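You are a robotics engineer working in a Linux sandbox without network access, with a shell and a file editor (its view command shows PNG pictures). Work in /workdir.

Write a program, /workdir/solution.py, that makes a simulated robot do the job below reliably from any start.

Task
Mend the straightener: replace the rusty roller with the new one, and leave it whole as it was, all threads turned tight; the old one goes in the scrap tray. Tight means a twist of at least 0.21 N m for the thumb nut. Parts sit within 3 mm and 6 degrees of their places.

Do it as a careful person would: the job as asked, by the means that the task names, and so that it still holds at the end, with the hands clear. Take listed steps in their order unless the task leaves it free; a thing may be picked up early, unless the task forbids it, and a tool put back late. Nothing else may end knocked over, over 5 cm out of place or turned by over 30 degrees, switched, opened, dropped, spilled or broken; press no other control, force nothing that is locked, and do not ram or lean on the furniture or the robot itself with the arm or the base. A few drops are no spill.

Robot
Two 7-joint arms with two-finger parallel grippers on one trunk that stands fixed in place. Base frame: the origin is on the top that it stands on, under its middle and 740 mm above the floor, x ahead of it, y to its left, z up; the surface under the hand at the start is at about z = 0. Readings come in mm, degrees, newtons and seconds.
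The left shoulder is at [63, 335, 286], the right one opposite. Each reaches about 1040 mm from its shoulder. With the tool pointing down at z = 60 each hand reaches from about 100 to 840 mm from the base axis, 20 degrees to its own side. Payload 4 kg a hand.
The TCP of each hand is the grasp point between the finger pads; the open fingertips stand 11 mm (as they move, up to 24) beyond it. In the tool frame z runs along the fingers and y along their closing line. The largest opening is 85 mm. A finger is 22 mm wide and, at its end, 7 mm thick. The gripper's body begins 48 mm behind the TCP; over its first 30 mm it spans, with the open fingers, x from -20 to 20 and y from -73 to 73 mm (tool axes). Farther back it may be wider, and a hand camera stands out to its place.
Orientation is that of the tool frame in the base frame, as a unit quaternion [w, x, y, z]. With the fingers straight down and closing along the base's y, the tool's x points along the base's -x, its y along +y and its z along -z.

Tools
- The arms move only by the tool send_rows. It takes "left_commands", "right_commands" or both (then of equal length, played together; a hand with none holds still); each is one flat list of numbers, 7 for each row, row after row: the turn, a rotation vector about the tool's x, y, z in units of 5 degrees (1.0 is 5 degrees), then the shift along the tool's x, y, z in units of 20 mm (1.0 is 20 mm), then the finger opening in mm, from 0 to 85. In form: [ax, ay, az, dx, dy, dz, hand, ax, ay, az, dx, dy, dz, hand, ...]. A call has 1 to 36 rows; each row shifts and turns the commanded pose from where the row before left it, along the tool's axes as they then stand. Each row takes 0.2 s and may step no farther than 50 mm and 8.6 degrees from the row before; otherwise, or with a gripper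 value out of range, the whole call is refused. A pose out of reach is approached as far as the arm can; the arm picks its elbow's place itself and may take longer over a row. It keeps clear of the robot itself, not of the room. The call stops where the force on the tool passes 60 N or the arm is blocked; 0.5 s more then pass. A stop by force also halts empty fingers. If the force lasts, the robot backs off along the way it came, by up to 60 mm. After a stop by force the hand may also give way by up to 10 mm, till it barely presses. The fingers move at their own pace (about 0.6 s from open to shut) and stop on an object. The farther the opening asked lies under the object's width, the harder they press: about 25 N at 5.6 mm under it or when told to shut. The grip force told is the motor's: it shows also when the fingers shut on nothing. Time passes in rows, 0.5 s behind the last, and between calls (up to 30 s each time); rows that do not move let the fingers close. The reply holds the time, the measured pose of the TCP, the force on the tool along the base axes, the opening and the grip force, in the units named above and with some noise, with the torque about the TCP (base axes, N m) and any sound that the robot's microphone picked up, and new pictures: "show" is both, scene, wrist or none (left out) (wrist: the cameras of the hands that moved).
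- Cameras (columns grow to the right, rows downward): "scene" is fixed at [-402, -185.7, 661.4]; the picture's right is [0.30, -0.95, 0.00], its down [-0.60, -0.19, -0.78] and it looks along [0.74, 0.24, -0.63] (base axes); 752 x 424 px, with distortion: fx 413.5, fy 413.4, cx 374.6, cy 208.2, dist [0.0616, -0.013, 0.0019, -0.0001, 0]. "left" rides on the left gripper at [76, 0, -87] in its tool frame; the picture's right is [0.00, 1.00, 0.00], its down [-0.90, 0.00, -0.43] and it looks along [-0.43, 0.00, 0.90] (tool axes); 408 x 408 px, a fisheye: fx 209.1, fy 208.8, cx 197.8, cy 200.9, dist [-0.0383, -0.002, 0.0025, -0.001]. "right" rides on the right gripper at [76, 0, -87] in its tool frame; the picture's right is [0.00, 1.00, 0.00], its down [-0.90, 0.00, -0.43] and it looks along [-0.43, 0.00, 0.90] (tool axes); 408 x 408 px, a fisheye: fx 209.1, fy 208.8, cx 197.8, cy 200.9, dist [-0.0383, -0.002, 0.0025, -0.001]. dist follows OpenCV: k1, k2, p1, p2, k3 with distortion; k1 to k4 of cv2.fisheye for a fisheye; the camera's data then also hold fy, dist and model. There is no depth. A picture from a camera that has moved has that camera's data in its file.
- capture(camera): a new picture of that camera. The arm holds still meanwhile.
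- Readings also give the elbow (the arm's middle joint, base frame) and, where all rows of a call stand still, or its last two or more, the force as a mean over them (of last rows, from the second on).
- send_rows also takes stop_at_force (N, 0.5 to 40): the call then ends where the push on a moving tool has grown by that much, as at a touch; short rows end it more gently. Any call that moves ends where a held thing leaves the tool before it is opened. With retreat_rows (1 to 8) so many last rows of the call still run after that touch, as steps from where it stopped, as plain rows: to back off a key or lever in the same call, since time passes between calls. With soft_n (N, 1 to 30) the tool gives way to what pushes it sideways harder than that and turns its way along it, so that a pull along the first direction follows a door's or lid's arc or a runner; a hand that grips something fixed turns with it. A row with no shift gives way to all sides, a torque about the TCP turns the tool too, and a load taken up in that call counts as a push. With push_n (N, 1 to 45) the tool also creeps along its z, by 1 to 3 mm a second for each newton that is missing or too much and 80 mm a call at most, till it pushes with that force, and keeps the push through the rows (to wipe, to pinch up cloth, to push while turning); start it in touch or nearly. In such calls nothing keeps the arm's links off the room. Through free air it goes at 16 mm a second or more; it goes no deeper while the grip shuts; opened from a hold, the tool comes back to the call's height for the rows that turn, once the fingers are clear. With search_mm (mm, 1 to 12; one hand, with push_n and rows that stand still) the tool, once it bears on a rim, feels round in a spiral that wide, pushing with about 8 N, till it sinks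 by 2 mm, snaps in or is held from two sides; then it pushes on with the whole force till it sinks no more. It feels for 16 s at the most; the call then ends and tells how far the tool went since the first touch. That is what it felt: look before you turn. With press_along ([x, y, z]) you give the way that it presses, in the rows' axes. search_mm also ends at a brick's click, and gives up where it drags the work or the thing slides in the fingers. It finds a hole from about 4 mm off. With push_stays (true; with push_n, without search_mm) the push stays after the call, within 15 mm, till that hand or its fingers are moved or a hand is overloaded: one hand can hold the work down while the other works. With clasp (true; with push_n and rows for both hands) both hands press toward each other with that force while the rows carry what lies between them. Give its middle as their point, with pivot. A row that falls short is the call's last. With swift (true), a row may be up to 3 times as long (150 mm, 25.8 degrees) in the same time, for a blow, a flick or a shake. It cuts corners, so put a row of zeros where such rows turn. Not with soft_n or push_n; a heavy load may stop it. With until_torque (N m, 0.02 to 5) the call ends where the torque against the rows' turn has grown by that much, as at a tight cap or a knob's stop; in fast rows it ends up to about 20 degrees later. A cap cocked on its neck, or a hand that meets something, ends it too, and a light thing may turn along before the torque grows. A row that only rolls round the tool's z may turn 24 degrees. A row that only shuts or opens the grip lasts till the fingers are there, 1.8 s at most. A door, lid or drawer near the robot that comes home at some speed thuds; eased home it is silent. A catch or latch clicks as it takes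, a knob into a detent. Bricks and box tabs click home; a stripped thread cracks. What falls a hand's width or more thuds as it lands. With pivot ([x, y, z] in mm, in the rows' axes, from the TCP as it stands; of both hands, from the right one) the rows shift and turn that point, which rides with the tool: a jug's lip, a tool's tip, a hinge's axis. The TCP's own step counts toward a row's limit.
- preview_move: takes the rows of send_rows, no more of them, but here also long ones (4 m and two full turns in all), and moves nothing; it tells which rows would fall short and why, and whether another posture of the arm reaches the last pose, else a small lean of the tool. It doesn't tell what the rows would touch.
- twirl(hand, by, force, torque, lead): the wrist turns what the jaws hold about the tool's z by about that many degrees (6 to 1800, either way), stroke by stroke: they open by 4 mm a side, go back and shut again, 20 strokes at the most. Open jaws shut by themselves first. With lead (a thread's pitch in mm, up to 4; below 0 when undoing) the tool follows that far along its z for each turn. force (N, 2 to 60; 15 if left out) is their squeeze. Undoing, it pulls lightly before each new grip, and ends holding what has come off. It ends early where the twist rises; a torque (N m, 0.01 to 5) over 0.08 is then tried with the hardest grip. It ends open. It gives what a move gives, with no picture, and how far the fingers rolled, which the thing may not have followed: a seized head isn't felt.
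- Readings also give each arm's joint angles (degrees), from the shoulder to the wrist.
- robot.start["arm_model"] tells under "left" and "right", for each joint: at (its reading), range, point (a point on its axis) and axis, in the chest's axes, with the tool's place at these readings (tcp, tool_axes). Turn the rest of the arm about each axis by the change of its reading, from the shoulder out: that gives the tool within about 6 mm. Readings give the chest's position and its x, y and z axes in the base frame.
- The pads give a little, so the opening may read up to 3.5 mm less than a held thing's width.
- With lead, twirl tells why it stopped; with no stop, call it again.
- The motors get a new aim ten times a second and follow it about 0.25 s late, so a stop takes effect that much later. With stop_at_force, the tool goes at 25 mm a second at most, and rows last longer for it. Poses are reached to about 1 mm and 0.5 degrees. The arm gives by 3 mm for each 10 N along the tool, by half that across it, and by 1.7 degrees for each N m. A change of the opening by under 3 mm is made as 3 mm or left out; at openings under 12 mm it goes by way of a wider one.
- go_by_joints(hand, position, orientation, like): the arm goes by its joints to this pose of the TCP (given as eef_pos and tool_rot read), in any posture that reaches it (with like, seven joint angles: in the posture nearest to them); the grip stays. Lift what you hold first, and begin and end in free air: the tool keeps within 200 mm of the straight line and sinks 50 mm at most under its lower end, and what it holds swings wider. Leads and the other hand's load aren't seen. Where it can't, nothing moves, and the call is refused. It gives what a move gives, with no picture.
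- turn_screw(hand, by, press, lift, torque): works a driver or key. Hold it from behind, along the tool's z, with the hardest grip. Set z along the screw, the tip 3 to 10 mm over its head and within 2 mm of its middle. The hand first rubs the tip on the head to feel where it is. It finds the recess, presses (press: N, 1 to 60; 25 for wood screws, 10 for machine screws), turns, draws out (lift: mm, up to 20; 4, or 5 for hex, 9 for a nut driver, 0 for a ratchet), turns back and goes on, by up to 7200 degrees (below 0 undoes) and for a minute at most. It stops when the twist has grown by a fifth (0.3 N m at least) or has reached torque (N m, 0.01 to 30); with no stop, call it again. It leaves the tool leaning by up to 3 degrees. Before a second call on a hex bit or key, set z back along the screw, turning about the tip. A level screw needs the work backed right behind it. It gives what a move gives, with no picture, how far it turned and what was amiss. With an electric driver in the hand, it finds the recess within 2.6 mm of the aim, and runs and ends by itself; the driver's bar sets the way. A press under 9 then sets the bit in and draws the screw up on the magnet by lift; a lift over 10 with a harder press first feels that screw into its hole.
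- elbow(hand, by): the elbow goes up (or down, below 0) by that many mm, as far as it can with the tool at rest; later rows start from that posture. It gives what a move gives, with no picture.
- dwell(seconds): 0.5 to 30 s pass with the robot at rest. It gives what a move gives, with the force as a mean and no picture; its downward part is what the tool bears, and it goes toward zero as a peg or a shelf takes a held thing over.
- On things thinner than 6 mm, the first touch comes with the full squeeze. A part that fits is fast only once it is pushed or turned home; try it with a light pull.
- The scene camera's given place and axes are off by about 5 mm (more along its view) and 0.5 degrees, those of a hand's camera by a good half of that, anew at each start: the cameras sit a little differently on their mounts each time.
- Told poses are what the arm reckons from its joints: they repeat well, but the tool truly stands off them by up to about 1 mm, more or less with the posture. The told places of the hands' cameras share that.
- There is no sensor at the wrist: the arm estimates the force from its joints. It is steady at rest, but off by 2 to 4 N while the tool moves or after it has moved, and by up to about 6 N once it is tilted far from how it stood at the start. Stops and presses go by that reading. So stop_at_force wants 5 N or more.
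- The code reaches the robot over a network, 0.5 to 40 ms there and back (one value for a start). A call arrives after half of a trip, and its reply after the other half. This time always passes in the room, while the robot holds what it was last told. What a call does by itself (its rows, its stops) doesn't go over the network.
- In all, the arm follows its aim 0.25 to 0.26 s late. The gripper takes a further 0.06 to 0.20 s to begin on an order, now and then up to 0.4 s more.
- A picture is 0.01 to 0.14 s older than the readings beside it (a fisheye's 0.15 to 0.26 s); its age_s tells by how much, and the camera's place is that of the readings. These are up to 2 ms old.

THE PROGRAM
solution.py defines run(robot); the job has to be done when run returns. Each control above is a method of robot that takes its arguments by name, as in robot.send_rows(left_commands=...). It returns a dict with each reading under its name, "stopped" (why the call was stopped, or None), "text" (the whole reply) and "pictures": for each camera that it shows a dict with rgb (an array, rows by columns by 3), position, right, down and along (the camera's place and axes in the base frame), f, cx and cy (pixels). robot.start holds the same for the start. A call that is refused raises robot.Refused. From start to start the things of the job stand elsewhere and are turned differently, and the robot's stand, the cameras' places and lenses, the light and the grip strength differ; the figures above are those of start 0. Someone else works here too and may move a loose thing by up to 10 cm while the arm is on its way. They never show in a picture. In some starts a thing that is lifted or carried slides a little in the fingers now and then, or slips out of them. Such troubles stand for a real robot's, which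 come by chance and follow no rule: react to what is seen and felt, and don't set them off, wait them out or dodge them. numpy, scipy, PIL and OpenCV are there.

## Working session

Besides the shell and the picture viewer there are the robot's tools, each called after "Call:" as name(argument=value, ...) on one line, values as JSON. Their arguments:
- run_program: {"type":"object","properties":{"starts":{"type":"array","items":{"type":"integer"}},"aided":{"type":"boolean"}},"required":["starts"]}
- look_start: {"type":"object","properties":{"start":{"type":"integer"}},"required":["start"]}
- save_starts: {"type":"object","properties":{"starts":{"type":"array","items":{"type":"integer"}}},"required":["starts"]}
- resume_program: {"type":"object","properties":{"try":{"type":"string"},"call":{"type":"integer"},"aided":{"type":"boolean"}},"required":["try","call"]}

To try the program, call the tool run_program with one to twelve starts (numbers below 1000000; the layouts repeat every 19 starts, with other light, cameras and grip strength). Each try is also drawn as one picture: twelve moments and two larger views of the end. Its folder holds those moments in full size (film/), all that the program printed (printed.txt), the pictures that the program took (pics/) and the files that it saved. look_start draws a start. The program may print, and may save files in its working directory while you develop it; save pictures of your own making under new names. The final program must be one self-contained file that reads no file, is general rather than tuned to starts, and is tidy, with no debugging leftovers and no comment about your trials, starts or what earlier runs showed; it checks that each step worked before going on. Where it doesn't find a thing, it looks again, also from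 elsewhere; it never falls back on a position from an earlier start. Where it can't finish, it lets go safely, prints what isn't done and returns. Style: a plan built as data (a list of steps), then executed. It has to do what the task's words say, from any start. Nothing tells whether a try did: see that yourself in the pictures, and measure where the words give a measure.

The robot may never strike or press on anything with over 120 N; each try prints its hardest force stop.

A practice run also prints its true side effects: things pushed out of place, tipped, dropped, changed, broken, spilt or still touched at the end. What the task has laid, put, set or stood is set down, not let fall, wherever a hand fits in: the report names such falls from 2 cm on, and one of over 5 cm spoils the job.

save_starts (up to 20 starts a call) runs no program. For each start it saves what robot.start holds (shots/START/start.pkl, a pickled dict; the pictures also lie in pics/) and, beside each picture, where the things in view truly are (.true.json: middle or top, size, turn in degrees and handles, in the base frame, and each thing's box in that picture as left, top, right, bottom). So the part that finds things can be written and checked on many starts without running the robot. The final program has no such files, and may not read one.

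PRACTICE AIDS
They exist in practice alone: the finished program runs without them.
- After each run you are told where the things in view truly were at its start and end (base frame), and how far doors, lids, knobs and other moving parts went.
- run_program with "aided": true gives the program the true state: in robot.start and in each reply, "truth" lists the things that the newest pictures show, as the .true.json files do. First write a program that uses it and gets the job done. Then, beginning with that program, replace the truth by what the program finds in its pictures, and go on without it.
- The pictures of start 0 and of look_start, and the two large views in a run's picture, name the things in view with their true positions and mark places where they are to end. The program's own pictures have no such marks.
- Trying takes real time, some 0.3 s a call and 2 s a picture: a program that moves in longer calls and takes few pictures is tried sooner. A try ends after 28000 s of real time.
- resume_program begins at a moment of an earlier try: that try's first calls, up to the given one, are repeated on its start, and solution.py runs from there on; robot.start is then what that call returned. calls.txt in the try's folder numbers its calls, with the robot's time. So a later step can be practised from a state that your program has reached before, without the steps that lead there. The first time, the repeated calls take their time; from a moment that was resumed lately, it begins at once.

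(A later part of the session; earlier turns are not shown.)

View /workdir/dev/v.png

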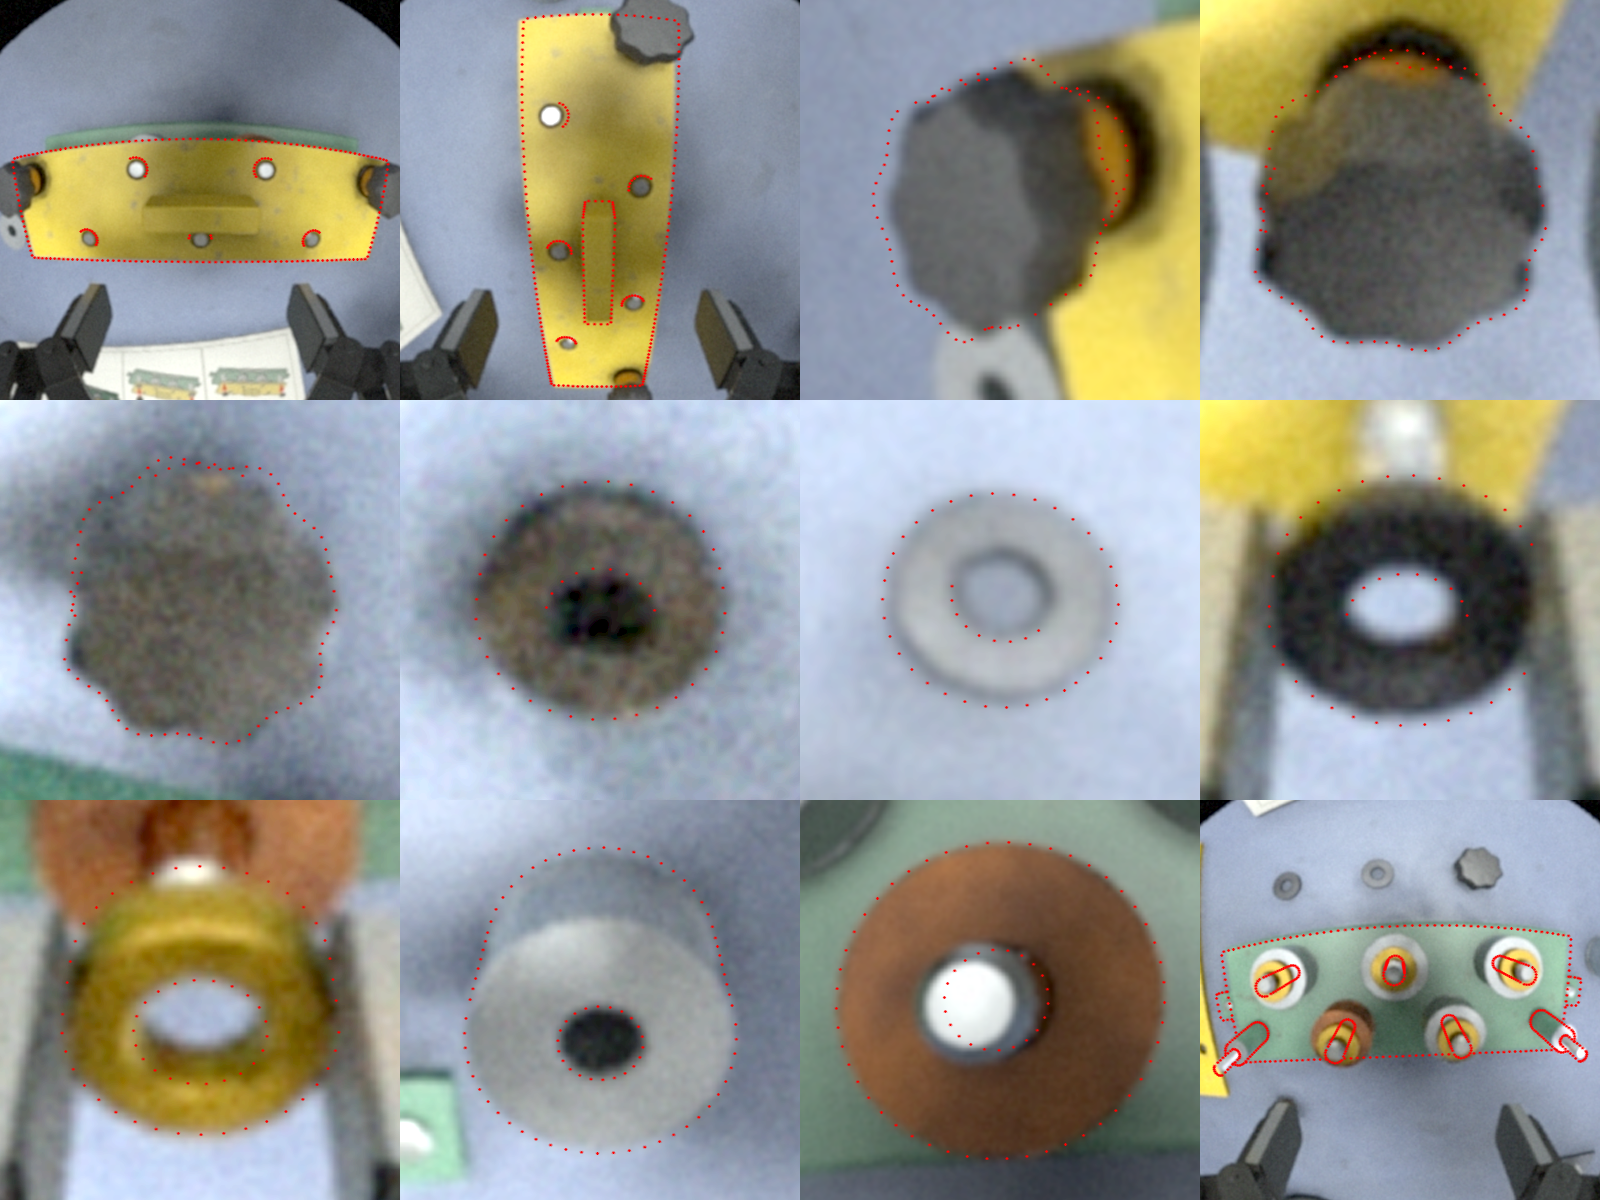

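```bash
cd /workdir; ls; ls dev dev/src runs; cat dev/build.sh; cat dev/src/10_geometry.py
```

```text
dev
pics
runs
shots
solution.py
start0
dev:
build.sh
cam.py
col.py
e1.py
e2.py
e3.py
e4.py
e5.py
e6.py
gm.py
kin0.py
m0.png
m12.png
m18.png
m6.png
maps.py
mast.py
mont.py
sol.py
src
t2.py
truth.py
v.png
v1.py
v2.png
viz.py
xlib.py

dev/src:
10_geometry.py
20_things.py
30_vision.py

runs:
002_start2
003_start2
005_start2
006_start2
007_start2
008_start2
009_start2
#!/bin/sh
# build.sh out [extra]
cd /workdir/dev; python3 - "$@" <<'P'
import sys,glob
open(sys.argv[1],'w').write('\n\n'.join(open(f).read() for f in sorted(glob.glob('src/*.py'))+sys.argv[2:]))
P
"""Mend the strap straightener: swap its rusty roller for the new one.

The job is the list PLAN at the end of this file. Things are found by fitting
their outlines to the pictures, moves are tried first against a model of the
bench, and each step is checked by sight or touch before the next begins.
Lengths are in mm, angles in degrees, and a pose is a 4 x 4 matrix.
"""
import itertools
from dataclasses import dataclass
from functools import cached_property, lru_cache

import cv2
import numpy as np
from scipy.spatial.transform import Rotation


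class Trouble(Exception):
    """Something did not work out; another attempt may."""


class Slipped(Trouble):
    """The part has left the fingers."""


# ---------------------------------------------------------------- geometry

X, Y, Z = np.eye(3)
norm = np.linalg.norm


def wrap(degrees):
    return (degrees + 180.0) % 360.0 - 180.0


def unit(vectors):
    return vectors / (norm(vectors, axis=-1, keepdims=True) + 1e-12)


def pose(position=(0, 0, 0), rotation=np.eye(3)):
    result = np.eye(4)
    result[:3, :3], result[:3, 3] = rotation, position
    return result


def shift(x=0.0, y=0.0, z=0.0):
    return pose((x, y, z))


def turn(axis, degrees):
    x, y, z = axis
    cross = np.array([[0, -z, y], [z, 0, -x], [-y, x, 0]])
    angle = np.radians(degrees)
    return pose(rotation=np.eye(3) + np.sin(angle) * cross + (1 - np.cos(angle)) * cross @ cross)


def motion(six):
    """The pose for a shift and a rotation vector."""
    return pose(six[:3], Rotation.from_rotvec(six[3:6], degrees=True).as_matrix())


def inverse(place):
    return pose(-place[:3, :3].T @ place[:3, 3], place[:3, :3].T)


def apply(place, points):
    return np.asarray(points, float) @ place[:3, :3].T + place[:3, 3]


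def nudged(place, six):
    """The pose shifted along, and turned in place about, the base axes."""
    return pose(place[:3, 3] + six[:3], motion(six)[:3, :3] @ place[:3, :3])


def rotation_between(start, end):
    """The rotation vector from one pose to the other, in the first one's axes."""
    return Rotation.from_matrix(start[:3, :3].T @ end[:3, :3]).as_rotvec(degrees=True)


def straight_line(start, end, step, step_angle):
    """Evenly spaced poses that follow start and finish with end."""
    way, rotation = end[:3, 3] - start[:3, 3], rotation_between(start, end)
    count = int(np.ceil(max(norm(way) / step, norm(rotation) / step_angle, 1)))
    return [pose(way * share) @ start @ motion([0, 0, 0, *rotation * share])
            for share in np.arange(1, count + 1) / count]


def bearing(vector):
    return np.degrees(np.arctan2(vector[1], vector[0]))


def slope(axis):
    """The angle between an axis and straight up."""
    return np.degrees(np.arccos(np.clip(axis[2], -1, 1)))


def apart(one, other):
    """The horizontal distance between two poses."""
    return norm(one[:2, 3] - other[:2, 3])


def grid(*ranges):
    return np.stack(np.meshgrid(*ranges, indexing="ij"), -1).reshape(-1, len(ranges)).astype(float)


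def spread(half, step):
    return np.linspace(-half, half, int(np.ceil(2 * half / step)) + 1)


class Body:
    """A union of boxes and cylinders: poses, half sizes and corner radii."""

    def __init__(self, poses=(), sizes=()):
        self.poses = np.reshape(poses, (-1, 4, 4)).astype(float)
        self.sizes = np.reshape(sizes, (-1, 4)).astype(float)

    def __add__(self, other):
        return Body(np.concatenate([self.poses, other.poses]), np.concatenate([self.sizes, other.sizes]))

    def at(self, place):
        return Body(place @ self.poses, self.sizes)

    def distances(self, points):
        """Signed distances, a row for each solid and a column for each point."""
        local = (points[None] - self.poses[:, None, :3, 3]) @ self.poses[:, :3, :3]
        x, y, z = np.moveaxis(np.abs(local) - self.sizes[:, None, :3], -1, 0)
        radius = self.sizes[:, 3:]

        def corner(a, b):
            return np.sqrt(np.maximum(a, 0) ** 2 + np.maximum(b, 0) ** 2) + np.minimum(np.maximum(a, b), 0)

        return corner(corner(x + radius, y + radius) - radius, z)

    def distance(self, points, limit=60.0):
        """Each point's signed distance from the body, up to a limit."""
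        middle = points.mean(0, keepdims=True)
        near = self.distances(middle)[:, 0] < norm(points - middle, axis=1).max() + limit
        return Body(self.poses[near], self.sizes[near]).distances(points).min(0, initial=limit)

    def hides(self, points, eye):
        """Which of the points the body hides from the eye."""
        rays, length = unit(eye - points), norm(eye - points, axis=1)
        along = np.full(len(points), 1.0)
        hidden = np.zeros(len(points), bool)
        live = np.arange(len(points))
        while len(live):
            room = self.distance(points[live] + rays[live] * along[live, None])
            hidden[live] = room < -0.3
            along[live] += np.maximum(room, 1.0 + 0.03 * along[live])
            live = live[~hidden[live] & (along[live] < length[live] - 25)]
        return hidden

    def skin(self, step):
        """Points on the surface, about a step apart."""
        points = []
        for place, (*half, radius) in zip(self.poses, self.sizes):
            cells = grid(*(spread(h, step) for h in half))
            cells = cells[(np.abs(cells) > np.array(half) - 1e-6).any(1)]
            if radius:
                cells[:, :2] = unit(cells[:, :2]) * np.abs(cells[:, :2]).max(1, keepdims=True)
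            points.append(apply(place, cells))
        return np.vstack(points)


def box(*ranges):
    low, high = np.sort(ranges, axis=1).T
    return Body(pose((low + high) / 2), [*(high - low) / 2, 0])


def post(radius, low, high, x=0.0, y=0.0):
    return Body(shift(x, y, (low + high) / 2), [radius, radius, (high - low) / 2, radius])


def rod(start, end, radius):
    """A cylinder round a line, which overhangs both ends by most of its radius."""
    way = np.subtract(end, start, dtype=float)
    side = unit(np.cross(way, [0.3, 0.9, 0.1]))
    place = pose(start + way / 2, np.column_stack([side, np.cross(unit(way), side), unit(way)]))
    return Body(place, [radius, radius, norm(way) / 2 + 0.8 * radius, radius])
```

```bash
cd /workdir/dev; cat src/20_things.py; cat src/30_vision.py
```

```text
# ---------------------------------------------------------------- the things

def circle(radius, lobe_depth=0.0):
    angles = np.linspace(0, 2 * np.pi, 64 if lobe_depth else int(2 * radius) + 10, endpoint=False)
    radii = radius - lobe_depth * np.sin(4 * angles) ** 2
    return np.column_stack([radii * np.cos(angles), radii * np.sin(angles)])


def rectangle(half_x, half_y, step):
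    corners = np.array([(1, 1), (-1, 1), (-1, -1), (1, -1), (1, 1)]) * (half_x, half_y)
    return np.vstack([np.linspace(a, b, int(norm(b - a) / step), endpoint=False)
                      for a, b in zip(corners, corners[1:])])


def rim(polygon, height, facing, crease=False):
    """Edge samples round a polygon: point, tangent and the normals of the two faces.

    An edge counts as seen where only one of its faces looks at the camera.
    A crease is seen wherever its flat face does.
    """
    points = np.column_stack([polygon, np.full(len(polygon), height)])
    following = np.roll(points, -1, 0)
    tangents = unit(following - points)
    flat, side = np.tile(facing * Z, (len(points), 1)), np.cross(tangents, Z)
    return np.stack([(points + following) / 2, tangents, flat, 0.01 * side - flat if crease else side], 1)


def prism(polygon, low, high):
    """Edge samples of a prism: both rims and the convex upright edges."""
    top = rim(polygon, high, 1)
    upright = [((*corner, z), Z, before, after)
               for corner, before, after in zip(polygon, np.roll(top[:, 3], 1, 0), top[:, 3])
               if np.cross(before, after)[2] > 1e-6 for z in np.arange(low + 2, high - 1, 3.5)]
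    return np.vstack([top, rim(polygon, low, -1), np.reshape(upright, (-1, 4, 3))])


def bore(radius, height, facing=1, centre=(0, 0), crease=True):
    return rim(circle(radius)[::-1] + centre, height, facing, crease)


@dataclass(eq=False)
class Kind:
    """A sort of thing, with its origin in the middle of its foot."""
    body: Body
    edges: np.ndarray
    colour: str
    height: float
    width: float = 0.0          # between the fingers
    hold: tuple = (0.0, 0.0)    # the heights between which the pads bear
    squeeze: float = 8.0        # how far under its width the jaws are sent
    reversible: bool = False    # either face may be up

    @cached_property
    def skin(self):
        return self.body.skin(5.0)


def ring(radius, hole, height, colour, tips):
    deep = height > hole
    edges = np.vstack([prism(circle(radius), 0, height),
                       bore(hole, height, crease=deep), bore(hole, 0, -1, crease=deep)])
    return Kind(post(radius, 0, height), edges, colour, height, 2 * radius, (tips, height), reversible=True)


# Places and heights in the straightener's frame: origin on the bench, x along it.
PINS = ((-37, -22), (37, -22), (-74, 22), (0, 22), (74, 22))
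STUDS = ((-112, -22), (112, -22))
BASE_TOP, ROLLER_TOP, PLATE_SEAT, PLATE_TOP, WASHER_TOP = 20.0, 50.0, 59.5, 67.5, 72.5
PIN_TOP, STUD_TOP = 68.0, 83.0
THREAD_PITCH = 1.25

WASHER = ring(12.0, 5.3, 5.0, "black", tips=0.8)
COLLAR = ring(13.0, 6.3, 9.0, "yellow", tips=1.5)
NEW_ROLLER = ring(20.0, 6.3, 30.0, "steel", tips=9.0)
RUSTY_ROLLER = ring(20.0, 6.3, 30.0, "rust", tips=9.0)
NUT = Kind(post(10, 0, 12) + post(15, 12, 27.5),
           np.vstack([prism(circle(10), 0, 12), prism(circle(16.5, 2.0), 12, 27.5)]),
           "black", 27.5, 32.5, (11.0, 27.5))
PLATE = Kind(box((-128, 128), (-38, 38), (0, 8)) + box((-30, 30), (-7, 7), (8, 34)),
             np.vstack([prism(rectangle(128, 38, 4), 0, 8)]
                       + [bore(7.0, 8, centre=pin, crease=False) for pin in PINS]),
             "yellow", 34.0, 14.0, (12.0, 34.0), squeeze=14.0)
TRAY = Kind(box((-65, 65), (-55, 55), (0, 4))
            + box((-65, -59), (-55, 55), (0, 35)) + box((59, 65), (-55, 55), (0, 35))
            + box((-65, 65), (-55, -49), (0, 35)) + box((-65, 65), (49, 55), (0, 35)),
            prism(rectangle(65, 55, 5), 0, 35), "red", 35.0)

SHEET = shift(0, -96, 0) @ turn(X, 63) @ shift(0, 148, 0)
LEAFLET = Kind(box((-210, 210), (-148, 148), (-12, 0)).at(SHEET)
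               + box((-210, 210), (-30, 97), (0, 110)) + box((-210, 210), (20, 70), (110, 210)),
               rim(rectangle(210, 148, 10), 0, 1, crease=True) @ SHEET[:3, :3].T
               + np.outer([1, 0, 0, 0], SHEET[:3, 3]), "paper", 265.0)

FRAME = sum([post(5.5, 0, PIN_TOP, *pin) for pin in PINS]
            + [post(9, 0, PLATE_SEAT, *stud) + post(4, 0, STUD_TOP, *stud) for stud in STUDS],
            box((-135, 135), (-48, 48), (0, BASE_TOP)) + box((-158, 158), (-12, 12), (0, 7)))
MAST = (post(55, -20, 95) + box((-120, 74), (-28, 28), (85, 118))
        + rod((0, 0, 112), (-200, 0, 800), 22) + box((-290, -130), (-90, 90), (760, 900))
        + box((5, 115), (275, 385), (-20, 3)) + box((5, 115), (-385, -275), (-20, 3)))


@dataclass(eq=False)
class Thing:
    """One thing on the bench, and what is known of it."""
    name: str
    kind: Kind
    seat: tuple = None          # its place in the straightener
    place: np.ndarray = None    # where it was last seen or left
    seated: bool = False
    lost: bool = False


def finger_reach(opening):
    """How far the fingertips stand beyond the TCP."""
    return np.sqrt(57.15 ** 2 - (opening / 2 - 5.3) ** 2) - 33.0


@lru_cache(maxsize=None)
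def gripper(opening):
    """The hand in the tool frame: its body, and points on its fingers and on the rest."""
    tip, inner, span = finger_reach(opening), opening / 2, 63 + opening / 8.5
    fingers = Body()
    rest = (box((-18, 18), (-span, span), (-90, -48)) + post(39, -142, -68) + post(37, -230, -142)
            + box((35, 70), (-45, 45), (-163, -140))
            + box((-14, 14), (-14, 14), (-28, 0)).at(shift(76, 0, -87) @ turn(Y, -25.5)))
    for side in (-1, 1):
        fingers += box((-11, 11), (side * inner, side * (inner + 7.5)), (tip - 38, tip))
        fingers += box((-6, 6), (side * inner, side * (inner + 13)), (tip - 38, tip - 12))
        rest += box((-17, 17), (side * inner, side * (inner + 31)), (tip - 72, tip - 36))
    return fingers + rest, fingers.skin(6.0), rest.skin(15.0)
# ---------------------------------------------------------------- vision

# Colours as log(red / green) and log(blue / green) against the bench's, with their spreads.
COLOURS = {
    "bench": ((0.0, 0.0), (0.11, 0.11)),
    "black": ((0.14, -0.13), (0.22, 0.28)),
    "steel": ((0.08, -0.09), (0.16, 0.17)),
    "paper": ((0.16, -0.18), (0.12, 0.13)),
    "yellow": ((0.32, -1.05), (0.28, 0.7)),
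    "rust": ((0.55, -0.42), (0.3, 0.3)),
    "red": ((0.82, -0.2), (0.48, 0.3)),
}
USUAL_BENCH = (-0.11, 0.1)


class Picture:
    """One camera picture, with the pose of the camera and the bench's colour in it."""

    def __init__(self, data, bench=USUAL_BENCH, correction=np.eye(4), robot=Body()):
        self.lens, self.bench, self.robot = data, np.array(bench), robot
        self.told = pose(data["position"], np.column_stack([data["right"], data["down"], data["along"]]))
        self.camera = self.told @ correction
        self.rgb = cv2.GaussianBlur(np.asarray(data["rgb"], np.float32), (0, 0), 0.9)

    @property
    def eye(self):
        return self.camera[:3, 3]

    def project(self, points):
        x, y, z = np.moveaxis((points - self.eye) @ self.camera[:3, :3], -1, 0)
        k = self.lens.get("dist", np.zeros(5))
        if self.lens.get("model") == "fisheye":
            off_axis = np.sqrt(x * x + y * y) + 1e-9
            angle = np.minimum(np.arctan2(off_axis, z), 1.5)
            scale = angle * np.polyval([*k[::-1], 1], angle * angle) / off_axis
            u, v = x * scale, y * scale
        else:
            a, b = np.clip([x / np.maximum(z, 1e-3), y / np.maximum(z, 1e-3)], -1.3, 1.3)
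            square = a * a + b * b
            scale = np.polyval([k[4], k[1], k[0], 1], np.minimum(square, 1.7))
            u = a * scale + 2 * k[2] * a * b + k[3] * (square + 2 * a * a)
            v = b * scale + 2 * k[3] * a * b + k[2] * (square + 2 * b * b)
        return np.stack([self.lens["cx"] + self.lens["f"] * u,
                         self.lens["cy"] + self.lens.get("fy", self.lens["f"]) * v], -1)

    @staticmethod
    def sample(image, pixels, interpolation=cv2.INTER_LINEAR):
        count = pixels.size // 2
        block = np.zeros((count // 256 + 1, 256, 2), np.float32)
        block.reshape(-1, 2)[:count] = pixels.reshape(-1, 2)
        values = cv2.remap(image, block, None, interpolation)
        return values.reshape(len(block) * 256, -1)[:count].reshape(pixels.shape[:-1] + image.shape[2:])

    def at(self, image, points):
        return self.sample(image, self.project(points))

    @cached_property
    def field(self):
        """1 inside the field of view, 0 outside."""
        rows, columns = np.indices(self.rgb.shape[:2])
        inside = np.zeros(self.rgb.shape[:2], np.float32)
        inside[3:-3, 3:-3] = 1
        if self.lens.get("model") == "fisheye":
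            inside *= np.hypot(columns - self.lens["cx"], rows - self.lens["cy"]) < 1.03 * self.lens["f"]
        return inside

    @cached_property
    def chroma(self):
        logs = np.log(self.rgb + 4)
        return logs[..., ::2] - logs[..., 1:2]

    def likeness(self, colour, chroma=None):
        """Near 1 where the picture (or a given chroma) has this colour, else near 0."""
        middle, width = COLOURS[colour]
        off = ((self.chroma if chroma is None else chroma) - self.bench - middle) / width
        return (1 / (1 + (off ** 2).sum(-1) ** 3)).astype(np.float32)

    @cached_property
    def gradients(self):
        """Colour gradients along the columns and the rows, in units of the grain."""
        across = cv2.Scharr(self.rgb, cv2.CV_32F, 1, 0)
        down = cv2.Scharr(self.rgb, cv2.CV_32F, 0, 1)
        grain = np.sqrt(np.percentile((across ** 2 + down ** 2).sum(-1)[self.field > 0], 35)) + 4
        return across / grain, down / grain

    @cached_property
    def edge_directions(self):
        """Cosine and sine of twice the edges' direction, fading where there is no edge."""
        across, down = self.gradients
        xx, yy, xy = (across ** 2).sum(-1), (down ** 2).sum(-1), (across * down).sum(-1)
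        return np.dstack([xx - yy, 2 * xy]) * (self.field / (xx + yy + 4))[..., None]

    def shows(self, points, blockers=Body()):
        """Which points are in the field of view and not behind the robot or the blockers."""
        shown = self.at(self.field, points) > 0.99
        shown[shown] = ~(blockers + self.robot).hides(points[shown], self.eye)
        return shown


class Outline:
    """The part of a thing's outline that a picture should show, were the thing at this place."""

    def __init__(self, picture, kind, place, blockers=Body()):
        points, _, face, other_face = np.moveaxis(kind.edges, 1, 0)
        sight = apply(inverse(place), picture.eye) - points
        edges = kind.edges[(face * sight).sum(1) * (other_face * sight).sum(1) < 0]
        shown = picture.shows(apply(place, edges[:, 0]), blockers + kind.body.at(place))
        self.picture, self.place, self.share = picture, place, shown.sum() / max(len(shown), 1)
        self.points, tangents, face, other_face = np.moveaxis(edges[shown], 1, 0)
        self.pixels, ahead, outside = picture.project(apply(place, [
            self.points, self.points + 0.3 * tangents, self.points + 0.3 * unit(face + other_face)]))
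        normals = unit(ahead - self.pixels)[:, ::-1] * (1, -1)
        self.normals = normals * np.sign((normals * (outside - self.pixels)).sum(1, keepdims=True))

    def best_shift(self, shifts):
        """The shift at which the picture's edges best run along the outline, and how well they do."""
        if self.share < 0.2:
            return shifts[0], 0.0
        u, v = self.normals.T
        found = self.picture.at(self.picture.edge_directions, apply(self.place, self.points) + shifts[:, None])
        scores = (found * np.column_stack([u * u - v * v, 2 * u * v])).sum(-1).mean(1)
        return shifts[scores.argmax()], scores.max() * min(1.0, self.share + 0.4)

    def edge_offsets(self, reach):
        """How many pixels outward the picture's edge lies at each point, and how clear it is (0 to 1)."""
        steps = np.arange(-reach - 0.5, reach + 0.75, 0.5)
        pixels = self.pixels[:, None] + steps[:, None] * self.normals[:, None]
        across, down = (Picture.sample(image, pixels, cv2.INTER_CUBIC) for image in self.picture.gradients)
        u, v = self.normals.T[..., None, None]
        steep, askew = norm(across * u + down * v, axis=-1), norm(across * v - down * u, axis=-1)
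        before, middle, after = steep[:, :-2], steep[:, 1:-1], steep[:, 2:]
        peaks = np.maximum(middle - askew[:, 1:-1], 0) * (middle >= before) * (middle > after)
        best = np.arange(len(peaks)), (np.sqrt(peaks) * np.exp(-0.5 * (steps[1:-1] / reach) ** 2)).argmax(1)
        bend = np.maximum(2 * middle - before - after, 1e-6)
        fine = np.clip(0.25 * (after - before) / bend, -0.25, 0.25)
        return steps[1:-1][best[1]] + fine[best], peaks[best] ** 4 / (peaks[best] ** 4 + 4)

    def quality(self):
        """The share of the outline that lies on an edge of the picture."""
        if self.share < 0.2:
            return 0.0
        offsets, clearness = self.edge_offsets(2.5)
        return float(np.mean(clearness / (1 + (offsets / 1.3) ** 4))) * min(1.0, self.share + 0.55)


def fit_outlines(kind, pictures, places_for, freedom, blockers=Body(), reaches=(4, 3, 2)):
    """The values for which places_for(values), one place a picture, lays the outline on the edges.

    freedom tells for each value how far it is expected to stray from zero.
    One more value takes up the swelling of bright things by blur.
    """
    freedom = np.append(freedom, 0.3)
    free = np.flatnonzero(freedom)
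    values = np.zeros(len(freedom))
    for reach in reaches:
        outlines = [Outline(picture, kind, place, blockers)
                    for picture, place in zip(pictures, places_for(values[:-1]))]
        offsets, clearness = np.hstack([outline.edge_offsets(reach) for outline in outlines])

        def outward(trial):
            return trial[-1] + np.concatenate([
                ((line.picture.project(apply(place, line.points)) - line.pixels) * line.normals).sum(1)
                for line, place in zip(outlines, places_for(trial[:-1]))])

        now = outward(values)
        slopes = np.column_stack([(outward(values + 0.01 * row) - now) / 0.01 for row in np.eye(len(values))[free]])
        stiffness = 1 / freedom[free] ** 2
        step = np.zeros(len(free))
        for scale in (reach, reach / 2, reach / 3, reach / 3):
            weights = clearness / (1 + ((offsets - now - slopes @ step) / scale) ** 2) ** 2
            step = np.linalg.solve(slopes.T * weights @ slopes + np.diag(stiffness),
                                   slopes.T @ (weights * (offsets - now)) - stiffness * values[free])
        values[free] += step
    return values[:-1]


def refine(kind, pictures, place, blockers=Body(), freedom=(5, 5, 0, 0, 0, 20), reaches=(4, 3, 2)):
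    """A better place for a thing that is roughly known, and the quality of the fit."""
    values = fit_outlines(kind, pictures, lambda six: [nudged(place, six)] * len(pictures),
                          freedom, blockers, reaches)
    place = nudged(place, values)
    outlines = [Outline(picture, kind, place, blockers) for picture in pictures]
    return place, np.average([line.quality() for line in outlines], weights=[line.share + 1e-6 for line in outlines])


def colour_match(kind, picture, place, blockers=Body()):
    """How well the picture has the thing's colour where the thing would be."""
    points = apply(place, kind.skin[::max(1, len(kind.skin) // 150)])
    points = points[picture.shows(points, blockers + kind.body.at(place))]
    if len(points) < 5:
        return 0.0
    return float(picture.likeness(kind.colour, np.median(picture.at(picture.chroma, points), 0)))
```

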